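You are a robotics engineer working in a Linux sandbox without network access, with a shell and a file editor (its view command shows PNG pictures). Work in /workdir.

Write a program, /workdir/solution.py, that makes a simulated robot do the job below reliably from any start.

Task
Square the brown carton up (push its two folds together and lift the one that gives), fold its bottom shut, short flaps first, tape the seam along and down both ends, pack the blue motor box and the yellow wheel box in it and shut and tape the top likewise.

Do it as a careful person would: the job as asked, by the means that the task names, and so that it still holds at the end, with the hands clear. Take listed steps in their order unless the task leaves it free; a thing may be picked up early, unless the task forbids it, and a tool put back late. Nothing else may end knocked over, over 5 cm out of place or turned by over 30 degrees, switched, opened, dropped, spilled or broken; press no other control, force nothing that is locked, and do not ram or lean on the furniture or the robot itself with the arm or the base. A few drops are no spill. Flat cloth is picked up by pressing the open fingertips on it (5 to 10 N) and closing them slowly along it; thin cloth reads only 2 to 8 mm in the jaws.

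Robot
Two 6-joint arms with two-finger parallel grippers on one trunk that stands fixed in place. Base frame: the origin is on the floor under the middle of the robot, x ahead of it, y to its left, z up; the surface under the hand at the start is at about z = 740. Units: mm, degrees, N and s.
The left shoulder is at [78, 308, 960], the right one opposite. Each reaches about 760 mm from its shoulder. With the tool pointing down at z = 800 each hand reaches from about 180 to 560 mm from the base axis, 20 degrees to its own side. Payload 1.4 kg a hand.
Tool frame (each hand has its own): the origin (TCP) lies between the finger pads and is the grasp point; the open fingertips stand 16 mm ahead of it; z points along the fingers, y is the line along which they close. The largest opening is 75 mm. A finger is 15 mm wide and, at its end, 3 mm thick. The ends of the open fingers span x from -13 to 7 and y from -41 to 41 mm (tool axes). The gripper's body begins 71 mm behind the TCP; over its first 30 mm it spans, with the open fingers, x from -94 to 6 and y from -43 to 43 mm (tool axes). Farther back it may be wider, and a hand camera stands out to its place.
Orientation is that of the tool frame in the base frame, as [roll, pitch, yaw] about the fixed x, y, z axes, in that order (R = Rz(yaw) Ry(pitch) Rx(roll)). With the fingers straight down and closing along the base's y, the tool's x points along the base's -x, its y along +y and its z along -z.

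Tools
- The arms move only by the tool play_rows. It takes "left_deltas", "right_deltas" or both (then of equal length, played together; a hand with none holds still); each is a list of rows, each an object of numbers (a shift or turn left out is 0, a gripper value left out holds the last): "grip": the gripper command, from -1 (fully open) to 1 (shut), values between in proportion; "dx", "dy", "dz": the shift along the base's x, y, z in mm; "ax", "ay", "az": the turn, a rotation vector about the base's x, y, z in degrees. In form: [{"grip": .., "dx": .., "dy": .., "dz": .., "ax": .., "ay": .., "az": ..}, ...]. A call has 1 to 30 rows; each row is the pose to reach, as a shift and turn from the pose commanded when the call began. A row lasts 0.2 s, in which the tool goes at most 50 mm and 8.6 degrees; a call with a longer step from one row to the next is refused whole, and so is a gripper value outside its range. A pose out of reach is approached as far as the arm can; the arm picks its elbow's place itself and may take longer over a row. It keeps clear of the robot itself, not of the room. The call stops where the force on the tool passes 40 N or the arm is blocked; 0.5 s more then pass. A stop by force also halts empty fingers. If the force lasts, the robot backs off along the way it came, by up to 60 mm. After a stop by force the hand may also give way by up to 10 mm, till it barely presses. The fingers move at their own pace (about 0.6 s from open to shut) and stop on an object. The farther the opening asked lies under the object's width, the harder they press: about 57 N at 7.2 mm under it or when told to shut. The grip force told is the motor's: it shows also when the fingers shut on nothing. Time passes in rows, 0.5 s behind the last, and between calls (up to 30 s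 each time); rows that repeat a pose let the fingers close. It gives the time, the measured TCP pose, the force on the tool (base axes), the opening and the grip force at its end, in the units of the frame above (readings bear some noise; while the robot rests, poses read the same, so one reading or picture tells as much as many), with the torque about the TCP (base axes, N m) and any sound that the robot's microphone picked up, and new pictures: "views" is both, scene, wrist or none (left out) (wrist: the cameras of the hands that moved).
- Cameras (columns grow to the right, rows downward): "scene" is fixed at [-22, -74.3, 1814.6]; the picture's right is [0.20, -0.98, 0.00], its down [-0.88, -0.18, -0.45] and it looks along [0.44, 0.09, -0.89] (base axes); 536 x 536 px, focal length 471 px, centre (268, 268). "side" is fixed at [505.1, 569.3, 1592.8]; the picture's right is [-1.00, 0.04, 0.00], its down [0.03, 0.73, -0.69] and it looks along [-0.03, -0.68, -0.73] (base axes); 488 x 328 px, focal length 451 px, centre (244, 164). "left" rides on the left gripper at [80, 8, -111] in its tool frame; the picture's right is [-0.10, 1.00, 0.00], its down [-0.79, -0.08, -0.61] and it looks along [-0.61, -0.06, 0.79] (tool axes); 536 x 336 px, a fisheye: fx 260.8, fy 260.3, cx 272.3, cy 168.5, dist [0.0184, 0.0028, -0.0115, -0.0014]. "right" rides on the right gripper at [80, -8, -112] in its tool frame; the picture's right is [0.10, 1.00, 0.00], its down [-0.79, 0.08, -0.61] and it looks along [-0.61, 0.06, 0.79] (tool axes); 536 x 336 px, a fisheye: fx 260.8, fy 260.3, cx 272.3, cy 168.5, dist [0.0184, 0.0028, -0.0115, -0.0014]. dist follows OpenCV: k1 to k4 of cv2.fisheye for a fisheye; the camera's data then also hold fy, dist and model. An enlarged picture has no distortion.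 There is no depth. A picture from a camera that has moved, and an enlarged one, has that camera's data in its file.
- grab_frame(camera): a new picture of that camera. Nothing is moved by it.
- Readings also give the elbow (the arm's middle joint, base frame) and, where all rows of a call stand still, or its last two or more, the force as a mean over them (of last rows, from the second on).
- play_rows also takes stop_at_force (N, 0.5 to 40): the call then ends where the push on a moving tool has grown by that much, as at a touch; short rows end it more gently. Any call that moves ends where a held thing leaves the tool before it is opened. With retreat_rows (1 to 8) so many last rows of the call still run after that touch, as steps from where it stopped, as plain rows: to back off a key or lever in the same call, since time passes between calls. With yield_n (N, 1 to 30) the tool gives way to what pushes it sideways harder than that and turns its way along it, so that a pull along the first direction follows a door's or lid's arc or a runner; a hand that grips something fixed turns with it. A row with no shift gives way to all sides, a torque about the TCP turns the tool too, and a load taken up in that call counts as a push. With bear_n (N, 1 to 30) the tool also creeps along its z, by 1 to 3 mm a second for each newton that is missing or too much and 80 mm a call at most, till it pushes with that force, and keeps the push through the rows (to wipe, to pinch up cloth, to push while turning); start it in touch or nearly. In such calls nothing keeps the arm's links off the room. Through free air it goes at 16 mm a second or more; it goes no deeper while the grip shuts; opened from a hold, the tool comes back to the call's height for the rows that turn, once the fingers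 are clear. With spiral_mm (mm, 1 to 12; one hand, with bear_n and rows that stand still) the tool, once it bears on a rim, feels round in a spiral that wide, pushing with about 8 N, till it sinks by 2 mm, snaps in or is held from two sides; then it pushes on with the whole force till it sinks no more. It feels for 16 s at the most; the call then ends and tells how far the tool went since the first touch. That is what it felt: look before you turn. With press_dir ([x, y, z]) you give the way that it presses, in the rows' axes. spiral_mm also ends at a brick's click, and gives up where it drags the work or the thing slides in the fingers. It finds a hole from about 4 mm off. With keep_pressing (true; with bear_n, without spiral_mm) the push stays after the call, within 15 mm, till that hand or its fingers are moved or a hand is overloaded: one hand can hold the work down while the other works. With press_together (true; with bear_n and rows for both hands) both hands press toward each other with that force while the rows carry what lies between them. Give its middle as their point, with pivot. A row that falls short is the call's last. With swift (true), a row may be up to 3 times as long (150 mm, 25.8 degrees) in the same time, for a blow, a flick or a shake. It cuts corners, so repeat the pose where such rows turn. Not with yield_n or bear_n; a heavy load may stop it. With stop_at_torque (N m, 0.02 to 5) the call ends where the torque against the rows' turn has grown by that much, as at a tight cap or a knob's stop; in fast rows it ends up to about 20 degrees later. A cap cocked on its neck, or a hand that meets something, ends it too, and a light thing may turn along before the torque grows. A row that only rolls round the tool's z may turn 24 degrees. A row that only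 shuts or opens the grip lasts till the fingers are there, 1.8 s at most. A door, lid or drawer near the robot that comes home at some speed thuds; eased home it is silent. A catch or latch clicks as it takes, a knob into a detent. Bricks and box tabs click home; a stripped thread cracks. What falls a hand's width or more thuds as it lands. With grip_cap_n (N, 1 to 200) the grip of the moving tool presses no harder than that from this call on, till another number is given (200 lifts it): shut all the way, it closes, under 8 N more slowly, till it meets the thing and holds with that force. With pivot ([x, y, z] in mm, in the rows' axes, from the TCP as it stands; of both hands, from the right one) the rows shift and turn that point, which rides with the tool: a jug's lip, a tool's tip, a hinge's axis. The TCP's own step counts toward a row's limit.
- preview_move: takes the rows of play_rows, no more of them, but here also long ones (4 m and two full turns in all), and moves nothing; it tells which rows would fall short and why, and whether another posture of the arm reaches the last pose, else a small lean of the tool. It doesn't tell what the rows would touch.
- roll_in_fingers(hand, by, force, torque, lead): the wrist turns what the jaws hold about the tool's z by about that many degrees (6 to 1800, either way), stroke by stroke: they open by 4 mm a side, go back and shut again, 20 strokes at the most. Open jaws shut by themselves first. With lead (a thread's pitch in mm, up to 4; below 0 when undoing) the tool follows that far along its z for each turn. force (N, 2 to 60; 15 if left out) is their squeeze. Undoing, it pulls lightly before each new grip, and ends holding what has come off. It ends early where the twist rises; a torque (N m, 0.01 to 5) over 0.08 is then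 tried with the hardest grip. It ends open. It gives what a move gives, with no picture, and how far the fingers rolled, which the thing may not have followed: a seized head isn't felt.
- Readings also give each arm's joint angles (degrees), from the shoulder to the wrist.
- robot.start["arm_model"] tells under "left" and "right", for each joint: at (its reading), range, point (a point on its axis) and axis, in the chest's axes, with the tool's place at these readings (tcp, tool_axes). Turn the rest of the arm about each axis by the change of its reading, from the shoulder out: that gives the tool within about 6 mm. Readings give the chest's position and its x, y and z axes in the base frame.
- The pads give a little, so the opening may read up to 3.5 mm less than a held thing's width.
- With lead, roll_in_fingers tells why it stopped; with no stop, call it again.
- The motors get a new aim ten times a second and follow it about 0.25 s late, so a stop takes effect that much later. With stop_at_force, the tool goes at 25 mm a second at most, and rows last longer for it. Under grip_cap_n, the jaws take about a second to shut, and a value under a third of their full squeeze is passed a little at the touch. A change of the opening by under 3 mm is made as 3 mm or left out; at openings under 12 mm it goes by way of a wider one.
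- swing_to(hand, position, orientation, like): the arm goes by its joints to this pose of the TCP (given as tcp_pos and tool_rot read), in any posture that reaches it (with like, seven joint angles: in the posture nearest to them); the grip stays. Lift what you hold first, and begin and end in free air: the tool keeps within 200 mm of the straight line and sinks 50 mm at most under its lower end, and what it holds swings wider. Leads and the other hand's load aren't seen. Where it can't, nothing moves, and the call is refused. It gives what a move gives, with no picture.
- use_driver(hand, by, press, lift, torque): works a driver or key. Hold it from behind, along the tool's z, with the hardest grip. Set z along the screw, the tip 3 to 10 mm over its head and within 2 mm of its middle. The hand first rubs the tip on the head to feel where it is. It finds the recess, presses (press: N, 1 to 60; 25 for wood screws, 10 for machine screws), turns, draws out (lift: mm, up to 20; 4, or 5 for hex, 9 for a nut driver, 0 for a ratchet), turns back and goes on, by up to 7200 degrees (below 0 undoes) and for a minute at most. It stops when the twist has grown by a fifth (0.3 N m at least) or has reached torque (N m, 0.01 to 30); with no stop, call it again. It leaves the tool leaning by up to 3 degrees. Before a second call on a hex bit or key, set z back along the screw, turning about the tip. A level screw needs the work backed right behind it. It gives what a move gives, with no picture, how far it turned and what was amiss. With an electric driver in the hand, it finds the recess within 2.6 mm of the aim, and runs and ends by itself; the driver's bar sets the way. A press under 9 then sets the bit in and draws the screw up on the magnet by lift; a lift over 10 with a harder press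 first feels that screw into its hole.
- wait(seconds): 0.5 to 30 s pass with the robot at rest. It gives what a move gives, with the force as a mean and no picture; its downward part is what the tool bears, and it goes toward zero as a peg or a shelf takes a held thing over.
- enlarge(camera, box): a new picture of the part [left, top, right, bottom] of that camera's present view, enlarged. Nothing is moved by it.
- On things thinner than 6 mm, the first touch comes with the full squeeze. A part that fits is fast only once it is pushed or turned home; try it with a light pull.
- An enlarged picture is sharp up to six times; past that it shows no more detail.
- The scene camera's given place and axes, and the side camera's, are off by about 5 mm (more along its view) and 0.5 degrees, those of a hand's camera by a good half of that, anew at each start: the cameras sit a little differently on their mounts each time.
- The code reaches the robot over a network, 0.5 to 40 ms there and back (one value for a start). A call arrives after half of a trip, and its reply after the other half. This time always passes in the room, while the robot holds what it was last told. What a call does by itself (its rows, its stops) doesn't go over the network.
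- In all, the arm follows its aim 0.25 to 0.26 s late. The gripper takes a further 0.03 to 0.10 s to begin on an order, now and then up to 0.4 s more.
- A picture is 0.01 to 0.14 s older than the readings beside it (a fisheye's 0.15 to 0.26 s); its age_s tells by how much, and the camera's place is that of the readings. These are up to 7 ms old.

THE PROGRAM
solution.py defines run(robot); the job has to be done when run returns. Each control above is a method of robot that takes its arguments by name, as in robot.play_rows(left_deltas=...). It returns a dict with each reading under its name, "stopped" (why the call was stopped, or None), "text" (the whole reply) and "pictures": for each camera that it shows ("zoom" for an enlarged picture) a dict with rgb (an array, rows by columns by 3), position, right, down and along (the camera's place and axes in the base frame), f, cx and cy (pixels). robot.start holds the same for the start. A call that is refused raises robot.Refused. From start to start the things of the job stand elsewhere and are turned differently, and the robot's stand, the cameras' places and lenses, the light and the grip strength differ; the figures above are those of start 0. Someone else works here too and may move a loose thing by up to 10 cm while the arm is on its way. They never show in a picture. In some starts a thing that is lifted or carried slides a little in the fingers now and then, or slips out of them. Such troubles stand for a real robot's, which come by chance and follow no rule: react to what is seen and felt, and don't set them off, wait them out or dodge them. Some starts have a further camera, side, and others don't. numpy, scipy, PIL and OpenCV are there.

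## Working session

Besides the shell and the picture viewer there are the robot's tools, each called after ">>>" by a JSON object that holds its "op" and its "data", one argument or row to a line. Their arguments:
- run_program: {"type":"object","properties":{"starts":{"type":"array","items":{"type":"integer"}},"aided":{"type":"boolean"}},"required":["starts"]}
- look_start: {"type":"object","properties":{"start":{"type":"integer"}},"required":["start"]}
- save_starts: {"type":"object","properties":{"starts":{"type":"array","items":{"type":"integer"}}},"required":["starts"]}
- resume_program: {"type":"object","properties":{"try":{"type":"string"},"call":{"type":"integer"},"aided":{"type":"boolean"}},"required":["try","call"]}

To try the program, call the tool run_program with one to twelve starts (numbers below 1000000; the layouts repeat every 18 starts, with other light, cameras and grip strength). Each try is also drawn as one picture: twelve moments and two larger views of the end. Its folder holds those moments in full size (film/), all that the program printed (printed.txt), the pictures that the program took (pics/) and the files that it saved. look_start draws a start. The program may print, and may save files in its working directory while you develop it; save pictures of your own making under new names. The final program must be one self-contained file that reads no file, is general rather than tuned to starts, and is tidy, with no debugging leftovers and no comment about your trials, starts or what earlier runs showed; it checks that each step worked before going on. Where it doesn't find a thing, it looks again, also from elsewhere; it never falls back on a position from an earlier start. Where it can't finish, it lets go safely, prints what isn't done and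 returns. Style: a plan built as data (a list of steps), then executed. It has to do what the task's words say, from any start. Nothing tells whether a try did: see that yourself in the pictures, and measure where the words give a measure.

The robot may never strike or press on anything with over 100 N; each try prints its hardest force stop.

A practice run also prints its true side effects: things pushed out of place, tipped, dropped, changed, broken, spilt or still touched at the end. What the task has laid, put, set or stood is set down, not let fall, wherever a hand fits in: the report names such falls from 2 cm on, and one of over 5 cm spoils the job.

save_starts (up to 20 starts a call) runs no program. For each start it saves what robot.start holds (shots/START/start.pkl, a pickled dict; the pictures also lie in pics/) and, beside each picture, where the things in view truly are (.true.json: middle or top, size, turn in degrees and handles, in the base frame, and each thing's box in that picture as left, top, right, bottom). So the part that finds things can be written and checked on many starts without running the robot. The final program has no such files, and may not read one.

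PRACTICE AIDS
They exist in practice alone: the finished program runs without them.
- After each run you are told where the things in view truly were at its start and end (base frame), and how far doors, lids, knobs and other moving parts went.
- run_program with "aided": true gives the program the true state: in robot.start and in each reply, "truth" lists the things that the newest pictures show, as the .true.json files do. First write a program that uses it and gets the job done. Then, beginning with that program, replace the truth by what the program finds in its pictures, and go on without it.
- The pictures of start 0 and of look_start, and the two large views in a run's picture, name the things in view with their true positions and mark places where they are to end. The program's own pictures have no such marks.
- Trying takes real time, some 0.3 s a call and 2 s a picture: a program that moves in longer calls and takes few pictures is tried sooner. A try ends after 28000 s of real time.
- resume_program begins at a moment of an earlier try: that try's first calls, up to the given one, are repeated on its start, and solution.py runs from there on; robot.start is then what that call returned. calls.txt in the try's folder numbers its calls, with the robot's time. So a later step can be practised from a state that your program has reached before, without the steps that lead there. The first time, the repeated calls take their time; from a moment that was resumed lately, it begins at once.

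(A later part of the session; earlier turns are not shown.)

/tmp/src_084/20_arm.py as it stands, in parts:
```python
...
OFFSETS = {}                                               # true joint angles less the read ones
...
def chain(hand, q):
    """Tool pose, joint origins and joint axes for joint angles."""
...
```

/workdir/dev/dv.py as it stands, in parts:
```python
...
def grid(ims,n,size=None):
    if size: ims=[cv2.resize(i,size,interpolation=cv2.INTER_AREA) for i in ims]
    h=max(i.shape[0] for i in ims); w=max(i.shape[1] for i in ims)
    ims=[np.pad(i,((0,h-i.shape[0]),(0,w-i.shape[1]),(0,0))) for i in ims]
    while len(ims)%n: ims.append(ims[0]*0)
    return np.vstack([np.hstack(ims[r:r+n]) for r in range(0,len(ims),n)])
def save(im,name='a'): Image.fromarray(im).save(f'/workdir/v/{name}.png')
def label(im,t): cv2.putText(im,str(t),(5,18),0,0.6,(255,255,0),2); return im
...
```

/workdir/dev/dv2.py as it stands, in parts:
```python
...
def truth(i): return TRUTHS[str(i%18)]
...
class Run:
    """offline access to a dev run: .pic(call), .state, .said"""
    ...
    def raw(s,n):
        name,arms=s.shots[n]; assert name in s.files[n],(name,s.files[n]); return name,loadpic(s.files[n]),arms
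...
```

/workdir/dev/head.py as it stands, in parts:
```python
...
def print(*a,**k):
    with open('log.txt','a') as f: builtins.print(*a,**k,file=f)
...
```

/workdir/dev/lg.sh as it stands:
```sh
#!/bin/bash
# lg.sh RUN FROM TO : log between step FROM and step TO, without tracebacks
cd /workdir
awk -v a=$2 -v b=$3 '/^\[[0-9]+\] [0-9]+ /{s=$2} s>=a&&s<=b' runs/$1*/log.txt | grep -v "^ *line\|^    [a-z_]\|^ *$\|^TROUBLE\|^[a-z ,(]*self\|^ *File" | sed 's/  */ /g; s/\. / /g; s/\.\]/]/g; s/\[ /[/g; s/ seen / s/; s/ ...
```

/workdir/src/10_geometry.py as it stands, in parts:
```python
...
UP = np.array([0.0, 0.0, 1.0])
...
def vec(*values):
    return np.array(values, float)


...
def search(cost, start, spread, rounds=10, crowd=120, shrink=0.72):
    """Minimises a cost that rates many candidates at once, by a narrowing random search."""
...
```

```bash
cd /workdir && ls runs/084_start104/pics | wc -l; sed -n 70,140p dev/dv2.py; awk 'NR>=583 && NR<=616' runs/084_start104/calls.txt | cut -c1-110; ls runs/084_start104/film
```

```text
716
    if 'D' in x: return {k:_dec(v) for k,v in x['D']}
    return tuple(_dec(x['T']))
class Run:
    """offline access to a dev run: .pic(call), .state, .said"""
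    def __init__(s,d,cal=True):
        s.d=d=glob.glob(f'/workdir/runs/{d}*')[0] if not d.startswith('/') else d
        s.shots={n:(name,_dec(a)) for n,name,a in map(json.loads,open(d+'/shots.jsonl'))}
        s.states=[(n,_dec(e)) for n,e in json.load(open(d+'/state.json'))] if os.path.exists(d+'/state.json') else []
        s.said=[(n,t,_dec(m),_dec(tr)) for n,t,m,tr in map(json.loads,open(d+'/said.jsonl'))] if os.path.exists(d+'/said.jsonl') else []
        s.eyes=Eyes(None); s.cal=s.states[-1][1] if cal and s.states else None; s.use()
        F=[f for f in sorted(glob.glob(d+'/pics/*.png'),key=lambda f:int(os.path.basename(f).split('_')[0])) if not os.path.basename(f).startswith('000') and 'zoom' not in f]
        s.files=dict(zip(s.shots,F))
    def use(s):
        if s.cal: OFFSETS.update(s.cal['OFFSETS']); s.eyes.__dict__.update(s.cal['eyes_'])
        else: OFFSETS.update({h:np.zeros(6) for h in SIDE})
    def raw(s,n):
        name,arms=s.shots[n]; assert name in s.files[n],(name,s.files[n]); return name,loadpic(s.files[n]),arms
    def pic(s,n): s.use(); return s.eyes.develop(*s.raw(n))
    def before(s,n,k=3): return [s.pic(m) for m in [m for m in s.shots if m<=n][-k:]]
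def masked(p,parts=()):
    im=p.camera['rgb'].copy(); im[p.layers[...,3]<0.5]//=2; im[...,2][p.layers[...,3]<0.5]+=60
    return outl(im,p.camera,parts)
def viewpic(v,parts):
    e=v.evidence; im=np.dstack([128+127*np.maximum(e,0)-100*np.maximum(-e,0)]+[128-100*np.abs(e)]*2).astype(np.uint8).copy()
    return outl(im,v.camera,parts)
583 1066.7 s grab_frame
584 1071.3 s play_rows
585 1076.4 s play_rows
586 1083.0 s play_rows
587 1086.4 s play_rows
588 1090.3 s play_rows
589 1090.3 s grab_frame
590 1092.4 s play_rows
591 1093.7 s play_rows
592 1094.6 s play_rows
593 1095.5 s play_rows
594 1096.4 s play_rows
595 1097.3 s play_rows
596 1098.2 s play_rows
597 1099.2 s play_rows
598 1100.1 s play_rows
599 1101.0 s play_rows
600 1106.1 s play_rows
601 1109.0 s play_rows
602 1113.7 s play_rows
603 1118.2 s play_rows
604 1124.7 s play_rows
605 1131.2 s play_rows
606 1132.1 s play_rows
607 1138.2 s play_rows
608 1142.9 s play_rows
609 1147.7 s play_rows
610 1150.5 s play_rows
611 1153.9 s play_rows
612 1160.6 s play_rows
613 1161.3 s play_rows
614 1163.3 s play_rows
615 1163.3 s grab_frame
616 1170.0 s play_rows
00_0s.png
01_499s.png
02_820s.png
03_1360s.png
04_1468s.png
05_1676s.png
06_1750s.png
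07_1810s.png
08_1858s.png
09_1896s.png
10_1956s.png
11_1992s.png
```

```bash
cd /workdir && for r in runs/084*; do echo "$(basename $r): $(grep -h 'climb' $r/log.txt | awk '{ if ($2==0 && NR>1) printf " | "; printf "%s:%s,%s ", $2,$3,$5}' | sed 's/[0-9]*:[-0-9]*,[0-9]* \([0-9]*:[-0-9]*,[0-9]* [0-9]*:[-0-9]*,[0-9]* \(|\|$\)\)/\1/g' | tr -s ' ' | awk '{n=split($0,a,"|"); for(i=1;i<=n;i++){m=split(a[i],b," "); printf "[%s %s %s] ", b[1], b[m-1], b[m]}}')"; done; grep -h "near wall" runs/084*/log.txt | sed 's/  */ /g; s/\. / /g; s/\.\]/]/g; s/\[ /[/g' | sed 's/.*|r//' 
```

```text
084_start100: [0:9,52 0:9,52 3:48,54] [0:7,49 0:7,49 3:22,53] 
084_start101: [0:4,49 3:5,51 6:47,57] [0:5,50 6:8,54 9:54,58] 
084_start103: [0:4,49 3:5,51 6:54,57] [0:5,48 6:7,52 9:63,56] 
084_start104: [0:1,42 21:7,66 24:49,72] [0:1,41 12:7,58 15:56,63] 
084_start105: [0:6,49 0:6,49 3:17,54] [3:7,50 3:7,50 6:51,54] 
084_start107: [0:41,53  0:41,53] [0:53,52  0:53,52] 
084_start91: [0:9,50 0:9,50 3:52,53] [3:10,54 3:10,54 6:60,56] 
084_start93: [0:7,51 0:7,51 3:62,55] [0:57,54  0:57,54] [3:8,52 3:8,52 6:61,55] 
084_start94: [0:8,51 3:10,53 6:69,56] [0:62,54  0:62,54] [0:62,53  0:62,53] [0:29,54  0:29,54] [0:9,52 0:9,52 3:63,55] 
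084_start95: [0:46,53  0:46,53] [0:48,52  0:48,52] 
084_start96: [0:8,49 0:8,49 3:12,53] [0:55,53  0:55,53] 
 p[245 143 1009] e[-9 12 -4] F[-3 2 -2] w22 {'rip': 15}
 p[240 144 922] e[-9 14 -5] F[-3 2 -2] w22 {'rip': 14}
 p[259 134 1010] e[-9 13 -3] F[-5 4 -1] w22 {'rip': 14}
 p[250 136 924] e[-10 14 -5] F[-4 2 -1] w22 {'rip': 14}
 p[211 144 1020] e[-9 16 -5] F[-4 1 -2] w22 {'rip': 15}
 p[211 138 935] e[-10 17 -5] F[-2 4 -2] w22 {'rip': 15}
 p[274 134 1036] e[-14 22 22] F[-10 5 9] w22 {'rip': 9, 'snap': 1}
 p[286 113 1008] e[-13 14 -8] F[-6 3 1] w22 {'rip': 14}
 p[269 132 1008] e[-8 12 -5] F[-4 -2 -2] w22 {'rip': 13}
 p[278 131 923] e[-8 13 -6] F[-3 2 -1] w22 {'rip': 14}
 p[245 136 1010] e[-11 14 -4] F[-5 6 -1] w22 {'rip': 14}
 p[242 134 923] e[-11 13 -7] F[-4 3 1] w22 {'rip': 14}
 p[312 54 1009] e[-8 12 -6] F[-6 3 1] w22 {'rip': 15}
 p[320 64 921] e[-8 15 -8] F[-2 2 -0] w22 {'rip': 15}
 p[221 115 1019] e[-6 20 -8] F[-3 5 -2] w22 {'rip': 15}
 p[225 111 935] e[-7 20 -7] F[-3 3 -2] w22 {'rip': 13, 'snap': 1}
 p[225 112 934] e[-6 21 -7] F[-2 4 -1] w22 {'rip': 15}
 p[201 57 1021] e[-3 17 -12] F[-3 5 -1] w22 {'rip': 14}
 p[209 61 934] e[-5 20 -14] F[-4 3 -2] w22 {'rip': 15}
 p[272 130 1009] e[-9 15 -5] F[-5 6 -1] w22 {'rip': 14}
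 p[272 130 923] e[-9 14 -5] F[-4 2 -2] w22 {'rip': 14}
 p[307 47 1008] e[-6 9 -7] F[-2 2 -2] w22 {'rip': 13}
 p[316 53 922] e[-6 10 -8] F[-2 1 1] w22 {'rip': 14}
```

```bash
cd /workdir && cat > /tmp/g1.py <<'E'
exec(open('/workdir/dev/dv2.py').read())
r=Run('084_start104')
ns=[n for n,(name,_) in r.shots.items() if name=='right' and 495<n<700]
print(ns)
sel=[n for n in ns if n in (580,582,589,615,656,658,666,686)]
print(sel)
ims=[r.raw(n)[1]['rgb'] for n in sel]
save(grid(ims,4))
E
python3 /tmp/g1.py; grep -n "def grid\|def save" -A4 dev/dv.py | head -20
```

```text
[497, 501, 504, 520, 525, 530, 534, 537, 541, 556, 560, 572, 576, 580, 583, 589, 615, 622, 627, 632, 643, 648, 653, 656, 659, 666, 686, 693, 698]
[580, 589, 615, 656, 666, 686]
17:def grid(ims,n,size=None):
18-    if size: ims=[cv2.resize(i,size,interpolation=cv2.INTER_AREA) for i in ims]
19-    h=max(i.shape[0] for i in ims); w=max(i.shape[1] for i in ims)
20-    ims=[np.pad(i,((0,h-i.shape[0]),(0,w-i.shape[1]),(0,0))) for i in ims]
21-    while len(ims)%n: ims.append(ims[0]*0)
--
23:def save(im,name='a'): Image.fromarray(im).save(f'/workdir/v/{name}.png')
24-def label(im,t): cv2.putText(im,str(t),(5,18),0,0.6,(255,255,0),2); return im
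25-def topview(p,z,x0=-200,x1=1000,y0=-800,y1=800,s=3.0):
26-    X,Y=np.meshgrid(np.arange(x1,x0,-s),np.arange(y1,y0,-s),indexing='ij')
27-    im=sample(p,np.stack([X,Y,X*0+z],-1)).copy()
```

```bash
cd /workdir && cat > /tmp/g1.py <<'E'
exec(open('/workdir/dev/dv2.py').read())
r=Run('084_start104')
sel=[501,504,580,583,589,615,656,659,666,686]
ims=[label(r.raw(n)[1]['rgb'].copy(),n) for n in sel]
r=Run('084_start107')
ns=[n for n,(name,_) in r.shots.items() if name=='right']
import re
log=open(r.d+'/log.txt').read()
g=int(re.search(r'\[(\d+)\] gun ',log).group(1)); fw=int(re.search(r'\[(\d+)\] far wall',log).group(1))
s2=[n for n in ns if n in (g-1,fw+1)]
ims+=[label(r.raw(n)[1]['rgb'].copy(),'107:%d'%n) for n in s2]
save(grid(ims,3,(450,282)))
E
python3 /tmp/g1.py
```

```text
(no output)
```

View /workdir/v/a.png

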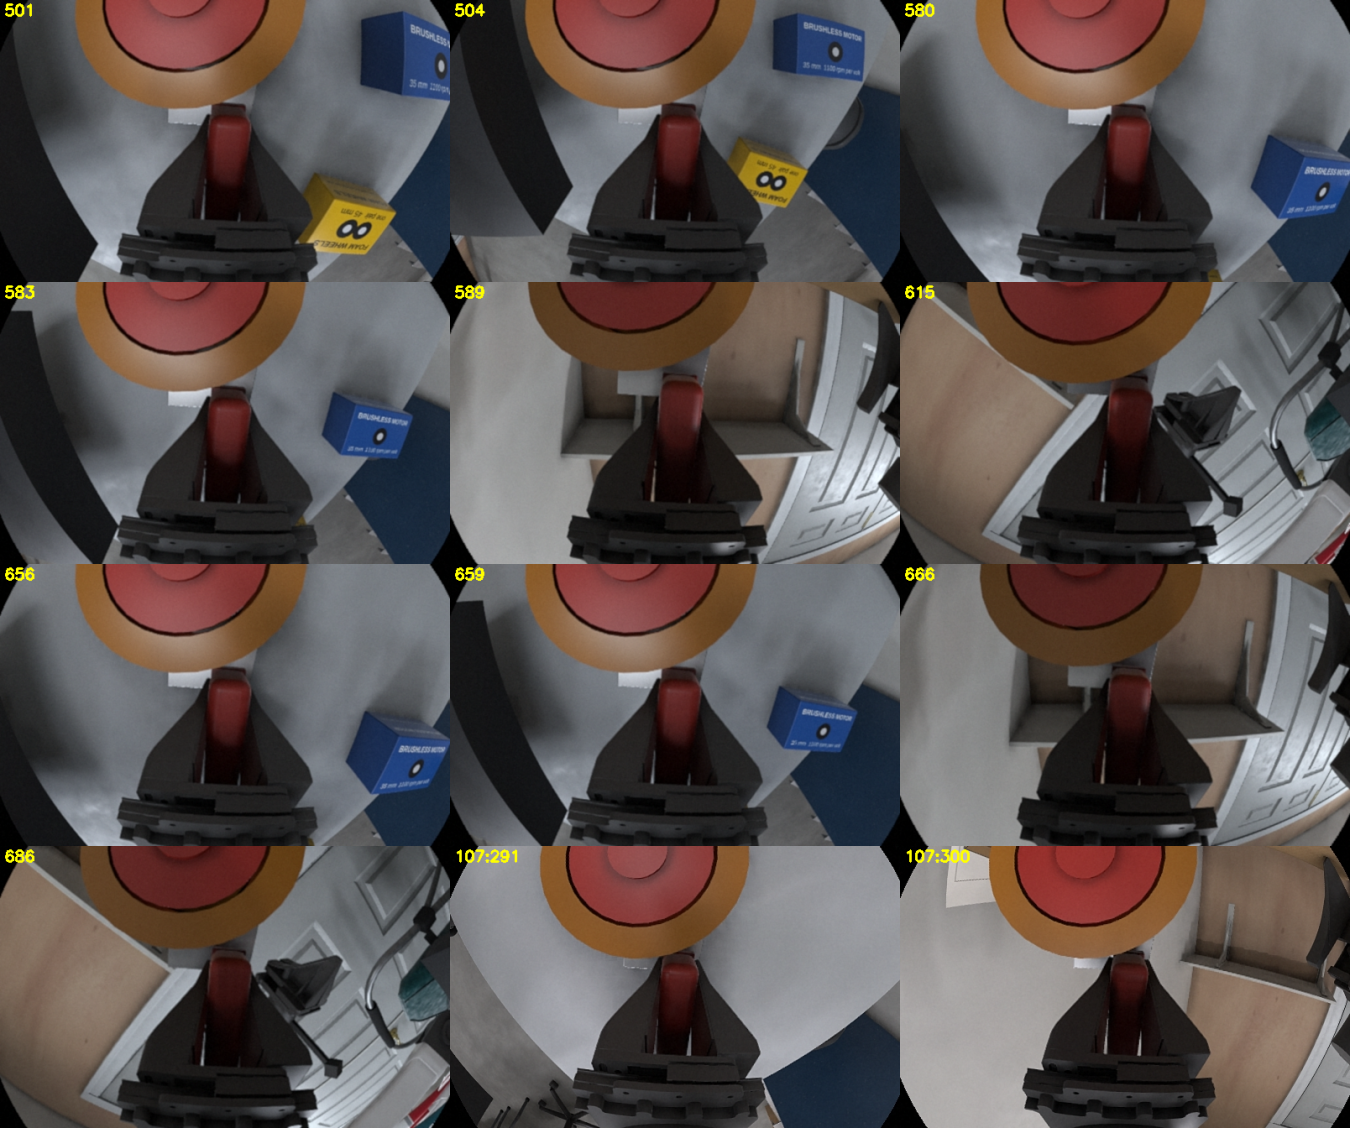

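```bash
cd /workdir && grep -n "^class Gun" -A62 src/50_things.py; grep -n "^class Hold" -A32 src/*.py | cut -d- -f3- ; grep -n "^ROLLER\|^HUB\|^BOSS\|^GUN_WIDTH" src/*.py; grep -n "def work_place" -A28 src/65_places.py; cat src/58_eyes.py
```

```text
229:class Gun(namedtuple('Gun', 'centre yaw')):
230-    """The tape gun, lying on its side. It is known by its red parts, the handle and the roll's hub."""
231-    paint = 'red'
232-
233-    def place(self, point):
234-        return self.centre + UP * GUN_HEIGHT + point @ turn(-UP * self.yaw)
235-
236-    def parts(self):
237-        return [self.place(part) for part in GUN_PARTS]
238-
239-    def bulk(self):
240-        return [block(self.place(vec(*middle)), self.yaw, *lengths) for middle, lengths in (
241-            ((36, 8.5, -2), (104, 104, 54)), ((-88, -17, -5), (130, 24, 44)), ((115, -35, 0), (80, 56, 56)))]
242-
243-
244-class Board(namedtuple('Board', 'centre yaw'), Placed):
245-    """The leaflet on its stand, given by the middle of its foot."""
246-    LEAN = 30
247-
248-    @property
249-    def normal(self):
250-        return mix(UP, self.across, self.LEAN - 90)
251-
252-    def spot(self, right, up):
253-        return self.at(0, 0, 4) - right[..., None] * self.along + up[..., None] * mix(UP, self.across, self.LEAN)
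254-
255-    def meets(self, eye, rays):
256-        hits = eye - self.at() + rays * dot(self.at() - eye, self.normal) / np.minimum(dot(rays, self.normal), -0.01)[..., None]
257-        return (np.abs(dot(hits, self.along)) < 210) & (np.abs(hits[..., 2] - 135) < 135)
258-
259-    def bulk(self):
260-        R = axes(mix(UP, self.across, self.LEAN), self.across)
261-        return [Solid(self.at() + R @ vec(30, 0, 152), R, vec(32, 214, 158)),
262-                block(self.at(0, 140, 80), self.yaw, 428, 110, 160)]
263-
264-
265-class Bench(namedtuple('Bench', 'centre yaw board'), Placed):
266-    """The table, whose long axis points to the left, and what stands round it."""
267-    LENGTH, DEPTH = 1200.0, 600.0
268-    # From the table's middle, to the left and back: back wall, left wall, its shelf and brackets, cabinet.
269-    AROUND = (((-1500, 305, 0), (1500, 500, 2000)), ((630, -1500, 0), (900, 500, 2000)),
270-              ((515, -320, 1215), (700, 300, 2000)), ((580, -310, 1030), (700, 300, 1215)),
271-              ((-1200, -600, 0), (-790, 300, 2000)))
272-
273-    def inset(self, points):
274-        """How far points lie behind the table's front edge."""
275-        return dot(points - self.centre, self.across) + self.DEPTH / 2
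276-
277-    def margin(self, points):
278-        """How far points lie from the nearest edge of the table."""
279-        return np.minimum(self.DEPTH / 2 - np.abs(dot(points - self.centre, self.across)),
280-                          self.LENGTH / 2 - np.abs(dot(points - self.centre, self.along)))
281-
282-    def bulk(self):
283-        return self.board.bulk() + [block(self.at(*(vec(*low) + high) / 2) - TABLE * UP, self.yaw, *(vec(*high) - low))
284-                                    for low, high in self.AROUND]
285-
286-
src/50_things.py:203:class Hold(namedtuple('Hold', 'place tilt cost')):
    """A hold on the gun's handle. Farther back and more tilted it is less firm, but keeps the hand higher."""

    @property
    def grip(self):
        return vec(self.place, -17, -3)

    @property
    def tool(self):
        return axes(mix(-UP, vec(1, 0, 0), self.tilt), vec(1, 0, 0))

    def in_hand(self, points):
        return (points - self.grip) @ self.tool

    @property
    def load(self):
        return np.column_stack([self.in_hand(GUN_BALLS[:, :3]), GUN_BALLS[:, 3]])

    @property
    def weight(self):
        return self.in_hand(GUN_MASS), GUN_WEIGHT


HOLDS = Hold(-38, 15, 0), Hold(-60, 22, 20), Hold(-80, 29, 40)


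class Gun(namedtuple('Gun', 'centre yaw')):
    """The tape gun, lying on its side. It is known by its red parts, the handle and the roll's hub."""
    paint = 'red'

    def place(self, point):
        return self.centre + UP * GUN_HEIGHT + point @ turn(-UP * self.yaw)

src/50_things.py:194:BOSS = TABLE + 53                                              # height of the finger tips on the roll's boss
src/50_things.py:195:HUB, ROLLER, GUN_MASS = vec(36, 8.5, 0), vec(141.5, -50.5, 0), vec(25, 0, 0)
36:def work_place(room, bench):
37-    """The centre at which the carton is to stand, its yaw for taping, and the hold on the gun."""
38-    spots = lattice(vec(450, -70, 0), 150, 12)
39-    rough = cramped(room, bench, spots) + 0.004 * over(radius('left', spots), 510) + 0.01 * over(radius('right', spots), 465)
40-    options = []
41-    for k in np.flatnonzero(rough < rough.min() + 50):
42-        for skew, hold in itertools.product((-4, 0, 4, 8), HOLDS):
43-            yaw = bearing(MOUNT['left'] - spots[k]) + skew
44-            cost = rough[k] + hold.cost + 0.3 * (skew - 4) ** 2 + 3 * tape_stroke(room, Carton(spots[k], yaw, 'top'), hold).cost
45-            options.append((cost, k, yaw, hold))
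46-
47-    def whole_cost(option):
48-        cost, k, yaw, hold = option
49-        bottom, top = (Carton(spots[k], yaw, end) for end in RIM)
50-        steady = [stroke for carton in (bottom, top)
51-                  for stroke in steady_strokes(room, carton, hold, tape_stroke(room, carton, hold))]
52-        return cost + 3 * tape_stroke(room, bottom, hold).cost + sum(stroke.cost for stroke in steady) \
53-            + total({hand: long_stroke(room, top, hand) for hand in SIDE}) + hold_stroke(room, top).cost
54-
55-    _, k, yaw, hold = min(sorted(options)[:40:2], key=whole_cost)
56-    return spots[k], yaw, hold
57-
58-
59-def packing_place(room, bench, work, hand):
60-    """The nearest place to the work place at which a hand reaches into the carton."""
61-    spots = lattice(work, 200, 8)
62-    return spots[np.argmin(size(spots - work) + 0.2 * over(radius(hand, spots), 455) + cramped(room, bench, spots))]
63-
64-
class Eyes:
    """Takes pictures, and puts their cameras where they truly are."""

    def __init__(self, hands):
        self.hands = hands
        self.askew = np.zeros(6)
        self.seats = {hand: np.zeros(6) for hand in SIDE}

    def shoot(self, name):
        """A picture as it comes, with the readings that go with it."""
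        hands = self.hands
        return (name, hands.robot.grab_frame(camera=name)['pictures'][name],
                {hand: (hands.angles(hand) - OFFSETS[hand], hands.width(hand)) for hand in SIDE})

    def develop(self, name, camera, arms):
        if name in SIDE:
            q = arms[name][0]
            camera = true_view(camera, chain(name, q), chain(name, q + OFFSETS[name]), self.seats[name])
        else:
            camera = carried(camera, self.askew[:3], turn(self.askew[3:]), camera['position'])
        screens = [corners(solid._replace(half=solid.half + 10)) for solid in TRUNK[:1] + TRUNK[2:]]
        return Picture(camera, screens + [part for hand, (q, width) in arms.items()
                                          for part in arm_parts(hand, q + OFFSETS[hand], width)])

    def look(self, *names):
        return [self.develop(*self.shoot(name)) for name in names]

    def zoom(self, scene, points):
        """The part of the scene camera's picture that holds some points, enlarged."""
        pixels = np.clip(project(scene.camera, points), 0, scene.layers.shape[1::-1])
        box = [int(edge) for edge in (*pixels.min(0), *pixels.max(0))]
        camera = self.hands.robot.enlarge(camera='scene', box=box)['pictures']['zoom']
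        return Picture(dict(camera, **{key: scene.camera[key] for key in POSE}), scene.screens)
```

```bash
cd /workdir && python3 - <<'E'
import json
L=[json.loads(l) for l in open(f'runs/084_start104/truth.jsonl')]
for l in L:
    if l[0] in (580,583,589,615,656,666):
        for t in l[2]:
            if 'gun' in t['name'] or 'tape' in t['name']: print(l[0],t)
        print('   ',l[3]['right'])
E
```

```text
580 {'name': 'red tape gun', 'centre': [78.0, -578.0, 769.0], 'size': [307.0, 125.0, 58.0], 'yaw': -18.0, 'tilt': 1, 'foot_top_z': [740.0, 799.0], 'handles': [[-17.0, -565.0, 769.0]]}Traceback (most recent call last):
  File "<stdin>", line 7, in <module>
IndexError: list index out of range
```

```bash
cd /workdir && cat > /tmp/g2.py <<'E'
exec(open('/workdir/dev/dv2.py').read())
import re
for d in sorted(glob.glob('/workdir/runs/084*')+glob.glob('/workdir/runs/079*')):
    r=Run(d); log=open(d+'/log.txt').read()
    L={l[0]:l for l in map(json.loads,open(d+'/truth.jsonl'))}
    gs=[int(x) for x in re.findall(r'\[(\d+)\] gun ',log)]; fws=[int(x)+1 for x in re.findall(r'\[(\d+)\] far wall',log)]
    out=[]
    for g in gs:
        ns=[n for n,(name,_) in r.shots.items() if name=='right' and g-1<=n<g+45][:4]
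        P=[]
        for n in ns:
            t=[t for t in L[n][2] if t['name']=='red tape gun']
            q,w=r.shots[n][1]['right']
            if not t or w>30: continue
            l=chain('right',q+OFFSETS['right']); t=t[0]
            P.append((n,(vec(*t['centre'])-l.tcp)@l.R,(vec(*t['handles'][0])-l.tcp)@l.R if 'handles' in t else 0*UP))
        if len(P)>2:
            out.append(f"{g}: "+' '.join(f"[{n}] c{np.round(c-P[0][1]).astype(int)} h{np.round(h-P[0][2]).astype(int)}" for n,c,h in P[2:]))
    print(os.path.basename(d),r.cal['hold'].place if 'hold' in r.cal else '');
    for o in out: print('    ',re.sub(r' +',' ',o).replace('[ ','['))
E
python3 /tmp/g2.py 2>&1 | head -80
```

```text
079_start72 -38
     314: [323] c[-1 -5 -5] h[-1 -3 -7] [337] c[0 4 -3] h[0 4 -3]
     530: [539] c[-2 -5 -6] h[-1 -4 -7] [553] c[2 2 -3] h[2 3 -3]
079_start74 -38
     348: [357] c[2 11 -1] h[2 11 -2] [371] c[-5 16 -9] h[-4 16 -10]
     599: [608] c[1 10 -2] h[1 11 -2] [622] c[-4 15 -10] h[-3 15 -10]
079_start76 -60
     438: [445] c[-8 4 -4] h[-6 5 -7]
     484: [492] c[-8 5 -5] h[-7 5 -7]
     530: [547] c[-110 105 228] h[1 174 237]
079_start78 -38
     345: [354] c[23 -9 -16] h[25 -6 -15] [368] c[21 -3 -6] h[21 -1 -4]
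     600: [609] c[23 -9 -16] h[24 -6 -14] [622] c[21 -3 -6] h[22 -2 -4]
079_start79 -38
     285: [294] c[-11 -5 2] h[-10 -6 1] [308] c[-8 3 2] h[-7 4 2]
     596: [604] c[-12 -7 4] h[-9 -5 -1] [617] c[-7 0 4] h[-6 2 0]
079_start80 -38
     434: [443] c[1 -12 -12] h[2 -8 -13] [456] c[7 -2 -3] h[7 1 -2]
     683: [692] c[0 -13 -12] h[2 -9 -14] [706] c[7 -4 -2] h[8 -1 -2]
079_start81 -38
     307: [315] c[-1 2 -2] h[-1 3 -2] [329] c[1 9 -1] h[1 11 -1]
     546: [555] c[-2 2 -1] h[-2 4 -2] [569] c[1 9 -1] h[2 11 -1]
079_start82 -38
     364: [373] c[-10 -2 -2] h[-10 -3 -2] [387] c[-7 4 -5] h[-7 4 -4]
     605: [614] c[-12 -3 -2] h[-11 -3 -3] [628] c[-7 3 -4] h[-7 3 -6]
079_start83 -38
     488: [497] c[-10 10 0] h[-9 10 -1]
     577: [586] c[-11 9 0] h[-12 8 -1] [600] c[-8 19 -2] h[-8 19 -4]
079_start84 -38
     424: [433] c[10 -14 -17] h[11 -9 -18] [446] c[16 -2 -2] h[16 2 -1]
     648: [657] c[10 -14 -17] h[10 -9 -19] [671] c[16 -4 -2] h[17 0 -1]
079_start86 -38
     365: [374] c[-10 -1 -7] h[-10 1 -8]
079_start88 -38
     345: [354] c[8 1 -10] h[9 4 -10] [368] c[8 7 -2] h[9 10 -1]
     598: [607] c[9 1 -8] h[10 4 -11] [621] c[10 6 0] h[11 10 -1]
084_start100 -38
     398: [407] c[-13 -3 -1] h[-13 -1 -1] [423] c[-10 5 -5] h[-9 5 -5]
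     617: [626] c[-11 -2 -1] h[-12 -3 -1] [642] c[-8 5 -4] h[-8 3 -5]
084_start101 -38
     414: [423] c[-14 5 0] h[-14 5 0] [440] c[-9 14 -1] h[-9 13 -2]
     689: [698] c[-15 3 -1] h[-14 4 -1] [716] c[-10 11 -2] h[-9 11 -3]
084_start103 -60
     280: [288] c[-11 -10 3] h[-10 -8 1] [305] c[-6 -1 2] h[-6 1 2]
     545: [553] c[-12 -10 3] h[-11 -8 1] [571] c[-5 -2 4] h[-5 -1 3]
084_start104 -38
     581: [589] c[1 -4 -3] h[3 -2 -7] [615] c[6 10 -2] h[6 13 5]
     657: [666] c[-7 -4 -4] h[-3 -2 -9] [686] c[-1 11 3] h[2 13 -2]
084_start105 -38
     315: [324] c[20 -9 -14] h[21 -5 -15] [339] c[21 0 0] h[22 3 2]
     562: [571] c[20 -9 -15] h[20 -4 -16] [588] c[22 -2 1] h[23 2 2]
084_start107 -38
     292: [300] c[3 5 -4] h[5 6 -5] [315] c[3 13 -1] h[3 14 0]
     532: [540] c[4 4 -4] h[4 7 -5] [555] c[4 10 0] h[4 13 1]
084_start91 -38
     305: [314] c[1 -2 -9] h[2 0 -12] [330] c[3 6 -6] h[3 9 -6]
     571: [580] c[0 -1 -9] h[1 0 -11] [597] c[3 6 -6] h[4 8 -7]
084_start93 -60
     266: [274] c[2 -1 -5] h[1 2 -5] [290] c[1 8 -3] h[1 10 -4]
     515: [523] c[0 -1 0] h[3 1 -6] [538] c[6 6 3] h[8 7 -3]
     583: [591] c[1 0 -4] h[1 2 -4] [608] c[6 7 -2] h[7 8 -2]
084_start94 -60
     323: [331] c[-9 9 -4] h[-9 7 -7]
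     373: [381] c[-10 7 -4] h[-9 7 -7]
     421: [429] c[-12 5 -5] h[-9 6 -8]
     469: [477] c[-10 5 -4] h[-9 3 -8] [492] c[-8 12 -17] h[-7 11 -21]
     815: [823] c[-11 5 -5] h[-10 4 -8] [839] c[-6 10 -16] h[-6 9 -19]
084_start95 -38
     313: [322] c[-9 -6 -9] h[-7 -5 -11] [336] c[-4 4 -8] h[-2 6 -7]
     574: [583] c[-8 -8 -9] h[-7 -6 -11] [598] c[-2 1 -7] h[-1 4 -8]
084_start96 -38
     326: [335] c[24 -4 -16] h[24 0 -15] [350] c[21 2 -7] h[21 4 -5]
     574: [583] c[22 -3 -15] h[23 -1 -14] [597] c[20 2 -7] h[20 4 -5]
```

```bash
cd /workdir && sed -n 1,135p src/55_sight.py; sed -n 188,200p src/50_things.py; grep -n "def lattice" -A6 src/*.py | cut -d- -f3-; grep -n "def place\b\|def place(" -A5 src/40_hands.py
```

```text
# -------------------------------------------------------------------------------------------- sight

# Range of hues, and the strength of colour at which a paint begins.
PAINTS = {'card': (-72, -38, 0.2), 'print': (-72, -38, 0.13), 'red': (-28, 20, 0.45),
          'yellow': (-105, -70, 0.3), 'blue': (100, 160, 0.28)}


def project(camera, points):
    """Pixels of points in a camera's picture."""
    x, y, z = (dot(points - camera['position'], np.asarray(camera[axis])) for axis in ('right', 'down', 'along'))
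    scale = 1 / np.maximum(z, 1e-3)
    if camera.get('model') == 'fisheye':
        off = np.hypot(x, y) + 1e-9
        angle = np.minimum(np.arctan2(off, z), 1.45)
        scale = angle * np.polyval([*camera['dist'][::-1], 1], angle ** 2) / off
    return np.stack([camera['cx'] + camera['f'] * x * scale,
                     camera['cy'] + camera.get('fy', camera['f']) * y * scale], -1) - 0.5


def draw(canvas, pixels, value=1):
    """Fills the convex outline of some pixels."""
    cv2.fillConvexPoly(canvas, cv2.convexHull((np.clip(pixels, -5000, 5000) * 16).astype(np.int32)), value, shift=4)


class Picture:
    """A camera's picture as hue and strength of colour, with the convex parts that hide some of it."""

    def __init__(self, camera, screens):
        self.camera, self.screens = camera, screens
        rgb = cv2.GaussianBlur(camera['rgb'].astype(np.float32), (0, 0), 0.6)
        light = np.log(rgb + 2)
        tint = light[..., [0, 2]] - light[..., 1:2]
        grey = (np.abs(tint).max(-1) < 0.16) & (rgb[..., 1] > 50) & (rgb.max(-1) < 250)
        if grey.any():
            tint -= np.median(tint[grey], 0)
        hidden = np.zeros(rgb.shape[:2], np.uint8)
        for part in screens:
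            if size(part.mean(0) - camera['position']) < 45:
                continue
            if len(part) == 8:
                part = np.linspace(part[:, None], part[None], 9).reshape(-1, 3)
            part = part[dot(unit(part - camera['position']), camera['along']) > 0.2]
            if len(part) > 2:
                draw(hidden, project(camera, part))
        self.layers = np.dstack([tint, rgb.max(-1), (1 - hidden) * (rgb.max(-1) > 14)]).astype(np.float32)

    def sample(self, points):
        """Two tints, brightness, and whether the sight is free, for rows of points."""
        pixels = project(self.camera, points).astype(np.float32)
        return cv2.remap(self.layers, pixels[..., 0], pixels[..., 1], cv2.INTER_LINEAR)


def evidence(layers, paint):
    """1 where a paint is, -1 where it is not, and 0 where that cannot be seen."""
    low, high, least = PAINTS[paint]
    hue, bright = atan2(layers[..., 1], layers[..., 0]), layers[..., 2]
    found = np.clip((size(layers[..., :2]) / least - 0.6) / 0.8, 0, 1) * (hue > low) * (hue < high) * (bright > 22)
    return (found - (1 - found) * layers[..., 3] * (bright > 45)).astype(np.float32)


def shifted(points, pivot, moves):
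    """Points after each of some moves, which are a shift along x and y and a turn about a pivot."""
    return (points - pivot) @ turn(-moves[:, 2:] * UP) + pivot + (moves * FLAT)[:, None]


def after(thing, move):
    return thing._replace(centre=thing.centre + move * FLAT, yaw=thing.yaw + move[2])


def same_place(a, b, shift=8, angle=3):
    return size(a.centre - b.centre) < shift and abs(a.yaw - b.yaw) < angle


def extent(thing):
    """The middle of a thing's shape, and how far the shape reaches from there."""
    points = np.vstack(thing.parts())
    middle = (points.min(0) + points.max(0)) / 2
    return middle, size(points - middle).max()


class View:
    """The part of a picture around a point, as evidence for a paint. What speaks against the paint counts
    less far from it, where something unknown may be in the way. If the bench is given, paint that is seen
    beyond the table's edge or on the leaflet counts less too, and the colour of card not at all."""
    PIXELS = 220

    def __init__(self, picture, centre, span, paint, bench=None):
        eye, n = picture.camera['position'], self.PIXELS
        R = axes(centre - eye, picture.camera['right'])
        self.camera = dict(position=eye, right=R[:, 0], down=R[:, 1], along=R[:, 2], cx=n / 2, cy=n / 2,
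                           f=n * max(size(centre - eye) / span, 0.4))
        steps = (np.arange(n) + 0.5 - n / 2) / self.camera['f']
        rays = R[:, 2] + steps[None, :, None] * R[:, 0] + steps[:, None, None] * R[:, 1]
        found = evidence(picture.sample(eye + rays), paint)
        away = cv2.distanceTransform((found < 0.5).astype(np.uint8), cv2.DIST_L2, 3)
        self.evidence = np.where(found < 0, found * (0.35 + 0.65 * np.exp(-away / 12)), found)
        self.known = np.abs(found)
        if bench:
            beyond = bench.margin(eye + rays * (TABLE - eye[2]) / np.minimum(rays[..., 2:], -0.01)) < 0
            self.evidence[(beyond | bench.board.meets(eye, rays) & (paint == 'card')) & (found > 0)] *= 0.25 * (paint != 'card')

    def cover(self, outlines):
        canvas = np.zeros((self.PIXELS, self.PIXELS), np.uint8)
        for pixels in outlines:
            draw(canvas, pixels)
        return canvas

    def under(self, parts):
        """The evidence for and against a shape, that for its paint close round it, and the share of it that is seen."""
        cover = self.cover(project(self.camera, part) for part in parts)
        inside, round_it = self.evidence[cover > 0], self.evidence[cv2.dilate(cover, np.ones((25, 25))) > cover]
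        return vec(inside[inside > 0].sum(), -inside[inside < 0].sum(), round_it[round_it > 0].sum(),
                   self.known[cover > 0].sum() / (cover.sum() + 1))

    def scores(self, parts, pivot, moves):
        """The evidence under a shape for each of some shifts and turns of it."""
        cuts = np.cumsum([len(part) for part in parts])[:-1]
        covers = (self.cover(np.split(pixels, cuts)) for pixels in project(self.camera, shifted(np.vstack(parts), pivot, moves)))
        return np.array([cv2.mean(self.evidence, cover)[0] * cv2.countNonZero(cover) for cover in covers])


def views_of(pictures, thing, margin=20, bench=None):
    """The views that show the most of a thing's place, and of a margin round it."""
    middle, reach = extent(thing)
    views = [View(picture, middle, 2.1 * reach + 2 * margin, thing.paint, bench) for picture in pictures
             if size(middle - picture.camera['position']) > reach + 20]
    return sorted(views, key=lambda view: -view.known.mean() * (0.5 - view.camera['along'][2]))[:3]


class Match(namedtuple('Match', 'thing score seen share', defaults=(0, 0, 0))):
    """How well a thing fits: how much of it is seen, and how far shape and paint coincide. Of the gun, it is
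    the handle that has to be seen, since the hub does not tell how it is turned."""

    @property
    def likely(self):
        tcp, R = self.pose(box)
        return np.array([(*((box.at(s, 0, box.lengths[2] / 2) - tcp) @ R), 32) for s in (-20, 20)])


# The tape gun in its own frame: x from the handle to the head, z along the roll's axle.
GUN_HEIGHT = TABLE + 29
BOSS = TABLE + 53                                              # height of the finger tips on the roll's boss
HUB, ROLLER, GUN_MASS = vec(36, 8.5, 0), vec(141.5, -50.5, 0), vec(25, 0, 0)
GUN_WEIGHT, GUN_WIDTH, BOSS_WIDTH = 4.0, 22.0, 27.0
GUN_PARTS = [corners(block(vec(-88, -17, -5), 0, 130, 19, 38)),
             HUB + 38 * heading(np.arange(0, 360, 20)) + 24 * UP]
GUN_BALLS = vec((-138, -17, -3, 19), (-105, -17, -3, 19), (-72, -17, -3, 19), (36, 8.5, 0, 56), (90, -25, 0, 34),
                (141.5, -50.5, -18, 12), (141.5, -50.5, 18, 12))
src/10_geometry.py:87:def lattice(centre, reach, step):
    offsets = np.arange(-reach, reach + 1, step)
    return centre * FLAT + np.array([(x, y, 0) for x in offsets for y in offsets])


Solid = namedtuple('Solid', 'centre axes half')

31:    def place(self, hand, point):
32-        links = chain(hand, self.angles(hand))
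33-        return links.tcp + links.R @ point
34-
35-    def lag(self, hand):
36-        return self.reading(hand)[0] - self.told[hand][0]
```

```bash
cd /workdir && bash dev/lg.sh 084_start101 2 2 150 | head -20;  bash dev/lg.sh 084_start101 9 9 150 | head -14; bash dev/lg.sh 084_start101 16 17 130 | head -50
```

```text
[65] 2 find the things t=128
 [71] seek carton [268 -124] 50 [2] s0.66 h0.98 ERR [-17 -10] -0.0 w 2/- T 0/-/0/0 t0 <<<
 [71] seek blue motor box [495 -5] 35 s0.88 h0.94 ERR [-11 -9] -0.4 <<<
 [71] seek yellow wheel box [424 74] 171 s0.99 h0.87 ERR [-10 -7] -0.7 <<<
 [71] seek tape gun [10 -460] 333 s0.02 h0.86 ERR [-21 -18] 20.0 <<<
 gauge -0.5 [-12 -6 0] res [-5 -4 0 -1 1 1 4 4]
 [75] seek tape gun [20 -442] 300 s0.61 h0.88 ERR [4 4] -12.8 <<<
 packer [205, 31]
 W [456 -28] 144 -38 O [441 107] 102 right [440 -44] F [0 0] [0 0]
[349] 9 tape the bottom t=717
 [353] tape gun [21 -442] -59 s0.00 h0.99 ERR [5 3] -11.1 <<<
 [357] seek tape gun [21 -443] 301 s0.00 h0.99 ERR [5 3] -11.8 <<<
 [361] seek tape gun [37 -425] 269 s0.92 h0.88 ERR [21 21] -43.5 <<<
 [364] tape gun [39 -433] -91 s0.00 h0.99 ERR [23 13] -43.7 <<<
 [368] seek tape gun [17 -448] 311 s0.00 h0.99 ERR [1 -2] -1.8
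 [372] seek tape gun [37 -427] 269 s0.89 h0.88 ERR [21 18] -43.1 <<<
 [382] boss |r p[46 -462 815] e[1 3 3] F[-0 -0 5] w27 
 [387] tape gun [-29 -573] 21 s0.90 h0.94 ERR [1 -3] 1.7
 [390] tape gun [-30 -576] 21 s0.85 h0.94 ERR [0 -6] 1.9
 [400] boss |r p[0 -556 815] e[-1 1 3] F[-0 -2 10] w27 
 [405] tape gun [-40 -541] -20 s0.82 h0.93 ERR [-3 -5] 1.1
 [409] tape gun [-38 -537] -21 s0.95 h0.94 ERR [-1 -2] 1.0
 [414] gun |r p[-80 -541 837] e[-6 0 -4] F[0 -1 -6] w22 
[734] 16 put the tape gun back t=1550
 [738] tape gun [-37 -547] -14 s0.87 h0.96 ERR [0 -4] 1.6
 [748] boss |r p[-1 -547 816] e[-2 1 3] F[2 4 8] w27 
 [753] tape gun [31 -429] -85 s0.00 h0.99 ERR [-4 -4] 5.3 <<<
 [757] seek tape gun [6 -460] 340 s0.00 h0.99 ERR [-29 -35] 70.2 <<<
 [761] seek tape gun [16 -437] 300 s0.13 h0.97 ERR [-18 -12] 30.3 <<<
 [765] seek tape gun [14 -438] 301 s0.14 h0.93 ERR [-20 -13] 31.7 <<<
 [769] seek tape gun [53 -428] 236 s0.74 h0.87 ERR [18 -3] -33.6 <<<
 [772] tape gun [76 -450] -170 s0.00 h0.99 ERR [42 -25] -79.9 <<<
 [776] seek tape gun [10 -446] 316 s0.00 h0.99 ERR [-24 -21] 46.3 <<<
 [781] seek tape gun [36 -423] 263 s0.85 h0.90 ERR [2 2] -6.6 <<<
 [784] tape gun [48 -428] -110 s0.00 h0.99 ERR [13 -3] -19.4 <<<
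 [788] seek tape gun [74 -485] 134 s0.00 h0.98 ERR [40 -60] -136.0 <<<
 [792] seek tape gun [8 -443] 308 s0.00 h0.90 ERR [-26 -18] 38.9 <<<
 [796] seek tape gun [13 -438] 297 s0.00 h0.91 ERR [-21 -13] 27.8 <<<
 [800] seek tape gun [28 -428] 271 s0.93 h0.85 ERR [-6 -3] 1.8
 [810] boss |r p[36 -462 815] e[-1 3 3] F[4 1 10] w27 
 [815] tape gun [34 -430] -97 s0.00 h0.99 ERR [3 -3] -2.8
 [819] seek tape gun [64 -440] 212 s0.00 h0.99 ERR [32 -13] -53.0 <<<
 [823] seek tape gun [19 -434] 288 s0.01 h0.96 ERR [-13 -7] 22.1 <<<
 [827] seek tape gun [11 -438] 298 s0.45 h0.92 ERR [-20 -11] 32.3 <<<
 [831] seek tape gun [52 -430] 228 s0.33 h0.85 ERR [21 -3] -37.3 <<<
 [835] seek tape gun [52 -430] 228 s0.33 h0.85 ERR [21 -3] -37.3 <<<
 [839] seek tape gun [19 -431] 279 s0.00 h0.90 ERR [-12 -4] 13.5 <<<
 [843] seek tape gun [27 -429] 267 s0.00 h0.91 ERR [-4 -2] 1.5
 [847] seek tape gun [25 -430] 270 s0.00 h0.91 ERR [-6 -3] 4.5 <<<
 [851] seek tape gun [25 -430] 270 s0.00 h0.91 ERR [-6 -3] 4.5 <<<
Could not put the tape gun back: the tape gun is nowhere to be seen.
 [855] now |l p[271 297 1043] e[-0 -1 0] F[0 1 1] w0 |r p[275 -365 1034] e[-0 -0 0] F[3 -2 1] w50 
 x4 [472 -19] 144 w 87/- T 90/92/90/90 t90
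 [864] carton [464 -27] 143 ['top', 90, 90, 0] s0.99 h0.93 ERR [3 0] -0.3 w 87/- T 90/92/90/90 t90
 [868] tape gun [12 -440] -59 s0.00 h0.99 ERR [-19 -13] 35.6 <<<
 [872] seek tape gun [64 -441] 211 s0.00 h0.99 ERR [33 -14] -54.2 <<<
 [876] seek tape gun [18 -434] 288 s0.08 h0.96 ERR [-14 -8] 23.0 <<<
 [880] seek tape gun [11 -437] 296 s0.44 h0.92 ERR [-20 -10] 30.2 <<<
 [884] seek tape gun [49 -431] 232 s0.40 h0.85 ERR [18 -4] -33.9 <<<
 [888] seek tape gun [49 -431] 232 s0.40 h0.85 ERR [18 -4] -33.9 <<<
 [892] seek tape gun [47 -423] 235 s0.50 h0.82 ERR [16 4] -30.7 <<<
 [896] seek tape gun [52 -433] 228 s0.30 h0.85 ERR [21 -6] -37.3 <<<
 [900] seek tape gun [51 -432] 229 s0.00 h0.91 ERR [20 -6] -36.3 <<<
 [904] seek tape gun [51 -432] 229 s0.00 h0.91 ERR [20 -6] -36.3 <<<
Could not put the tape gun back: the tape gun is nowhere to be seen.
 [908] now |l p[271 297 1044] e[-0 -0 1] F[-0 0 0] w14 |r p[276 -366 1034] e[1 -0 1] F[1 0 -1] w50 
 x5 [472 -19] 144 w 87/- T 90/92/90/90 t90
 [918] carton [465 -27] 143 ['top', 90, 90, 0] s0.99 h0.93 ERR [4 -0] -0.1 w 87/- T 90/92/90/90 t90
 [922] tape gun [3 -455] -31 s0.00 h0.99 ERR [-29 -28] 63.4 <<<
 [926] seek tape gun [64 -441] 212 s0.00 h0.99 ERR [33 -14] -53.9 <<<
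 [930] seek tape gun [19 -433] 286 s0.02 h0.97 ERR [-12 -6] 20.8 <<<
 [934] seek tape gun [11 -437] 299 s0.32 h0.91 ERR [-20 -10] 33.5 <<<
 [938] seek tape gun [23 -429] 276 s0.92 h0.88 ERR [-8 -2] 10.5 <<<
```

```bash
cd /workdir && cat /tmp/t4.py; sed -n 135,225p src/55_sight.py; grep -n "def viewpoint" -A26 src/65_places.py; grep -n "^TRUNK" -B1 -A6 src/*.py | cut -d- -f3-
```

```text
exec(open('/workdir/dev/dv2.py').read())
ims=[]
for run,n in eval(sys.argv[1]):
    R=Run(run); k,t,m,tr=[s for s in R.said if s[0]>=n][0]; p=R.pic([j for j in R.shots if j<=k][-1])
    im=masked(p,m.thing.parts()); im=outl(im,p.camera,tr.parts(),(255,255,0)) if tr else im; cv2.putText(im,f'{run[-2:]} {k}',(10,15),0,0.5,(255,255,0),1); ims.append(im)
save(grid(ims,3))
    def likely(self):
        return self.score > 400 and self.share > 0.6

    @property
    def good(self):
        least = {'card': 0.4, 'red': 0.6}.get(self.thing.paint, 0.55 if self.share > 0.88 else 0.7)
        return self.share > 0.72 and self.seen > least


def fit(views, thing, spread=(8, 8, 3), starts=((0, 0, 0),), rounds=10):
    """Shifts and turns a thing till its shape covers the most of its paint."""
    if not views:
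        return Match(thing)
    parts = thing.parts()
    thing = after(thing, search(lambda moves: -sum(view.scores(parts, thing.centre, moves) for view in views),
                                starts, vec(*spread), rounds, crowd=40))
    paint, lack, spill, _ = sum(view.under(thing.parts()) for view in views)
    seen = max(view.under(thing.parts())[3] for view in views)
    if isinstance(thing, Gun):
        red, other, _, _ = sum(view.under(thing.parts()[:1]) for view in views)
        seen = red / (red + other + 40)
    return Match(thing, paint - lack, seen, paint / (paint + lack + spill + 1))


def locate(pictures, thing, stray=110, turns=(-24, -12, 0, 12, 24), bench=None):
    """A thing that should be near the place where it was last known."""
    match = fit(views_of(pictures, thing, bench=bench), thing)
    if not (match.good and match.share > 0.88 and size(match.thing.centre - thing.centre) < 12):
        middle, reach = extent(thing)
        lever, step = (thing.centre - middle) * FLAT, min(0.5 * reach, 44)
        starts = [shift + turn(UP * yaw) @ lever - lever + yaw * UP for yaw in turns
                  for shift in lattice(0 * UP, step * round(stray / step), step)]
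        thing = fit(views_of(pictures, thing, stray, bench), thing, (step / 2, step / 2, 8), starts).thing
        match = fit(views_of(pictures, thing, bench=bench), thing)
    return match


def choose(pictures, things):
    """That one of some things which the pictures show near its place, in the shape that fits best."""
    def shaped(thing):
        if len(thing.shapes()) == 1:
            return thing
        views = views_of(pictures, thing, 110)
        return max((fit(views, shape, (20, 20, 8), lattice(0 * UP, 80, 40), rounds=8) for shape in thing.shapes()),
                   key=lambda match: match.score).thing

    return max((locate(pictures, shaped(thing)) for thing in things), key=lambda match: (match.good, match.share))


def seek(pictures, bench, thing, turns):
    """The best match for a thing anywhere on the table."""
    middle, reach = extent(thing)
    s, t = np.meshgrid(np.arange(-576, 577, 6.0), np.arange(-276, 277, 6.0))
    table = bench.at(s[..., None], t[..., None], middle[2] - TABLE)
    found = np.array([evidence(picture.sample(table), thing.paint) for picture in pictures])
    found = np.where(found < 0, 0.2 * found, found).sum(0) / (np.abs(found).sum(0) + 0.5)
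    core, surround = (cv2.GaussianBlur(found, (0, 0), k * min(reach / 18, 10)) for k in (1, 3))
    blobs = core - np.maximum(surround, 0)
    matches = []
    while len(matches) < 3 and blobs.max() > 0.05 and not any(match.good for match in matches):
        spot = table.reshape(-1, 3)[blobs.argmax()]
        blobs[size(table - spot) < reach] = -1
        matches.append(locate(pictures, after(thing, (spot - middle) * FLAT), 0.45 * reach, turns, bench))
    return max(matches, key=lambda match: (match.good, match.likely, match.share), default=Match(thing))


def flap_angles(views, carton, kind):
    """For each of two flaps, the angles at which it fits the carton's outline about as well as at the best one."""
    angles, ranges = np.arange(0, 96, 5), []
    for side in (1, -1):
        others = [corners(solid) for key, solid in carton.flaps().items() if key != (kind, side)] + [carton.body()]
        scores = np.array([sum(view.under(others + [corners(carton.flap(kind, side, angle))]) @ (1, -1, 0, 0) for view in views)
                           for angle in angles])
        ranges.append(angles[scores > scores.max() - 40][[0, -1]])
    return np.array(ranges)


def tape_contrast(pictures, carton, spots, normal):
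    """For spots on the carton's middle line, on the face with a normal: how much more orange it is there
    than on either side."""
    contrast = np.zeros(len(spots))
    for picture in pictures:
        layers = picture.sample(spots[:, None] + np.arange(-70, 71, 2)[:, None] * carton.across)
        facing = dot(unit(picture.camera['position'] - spots), normal) > 0.4 - 0.2 * normal[2]
        clear = facing[:, None] & (layers[..., 3] > 0.9) & (evidence(layers, 'print') > 0.5)
        orange = np.where(clear, layers[..., :2] @ (0.43, -0.9), np.nan)
        for k in range(27, 44):
            sides = np.maximum(orange[:, k - 24:k - 16].mean(1), orange[:, k + 17:k + 25].mean(1))
            contrast = np.fmax(contrast, orange[:, k - 7:k + 8].mean(1) - sides)
    return contrast

EYE = vec(80, 0, -111)                                     # the hand's camera

    + [block(mount - UP * 20, 0, 110, 110, 130) for mount in MOUNT.values()]

# The hand as balls (x, y, z, radius) in the tool frame; a finger's y counts from its pad.
FINGER = np.array([(x, y, z, r) for xs, y, z, r in (
    ((2, -8), 3, -6, 5), ((2, -12, -26), 4, -22, 6), ((0, -21, -42), 9, -41, 10),
    ((-5, -30, -55, -78), 15, -61, 15)) for x in xs], float)
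```

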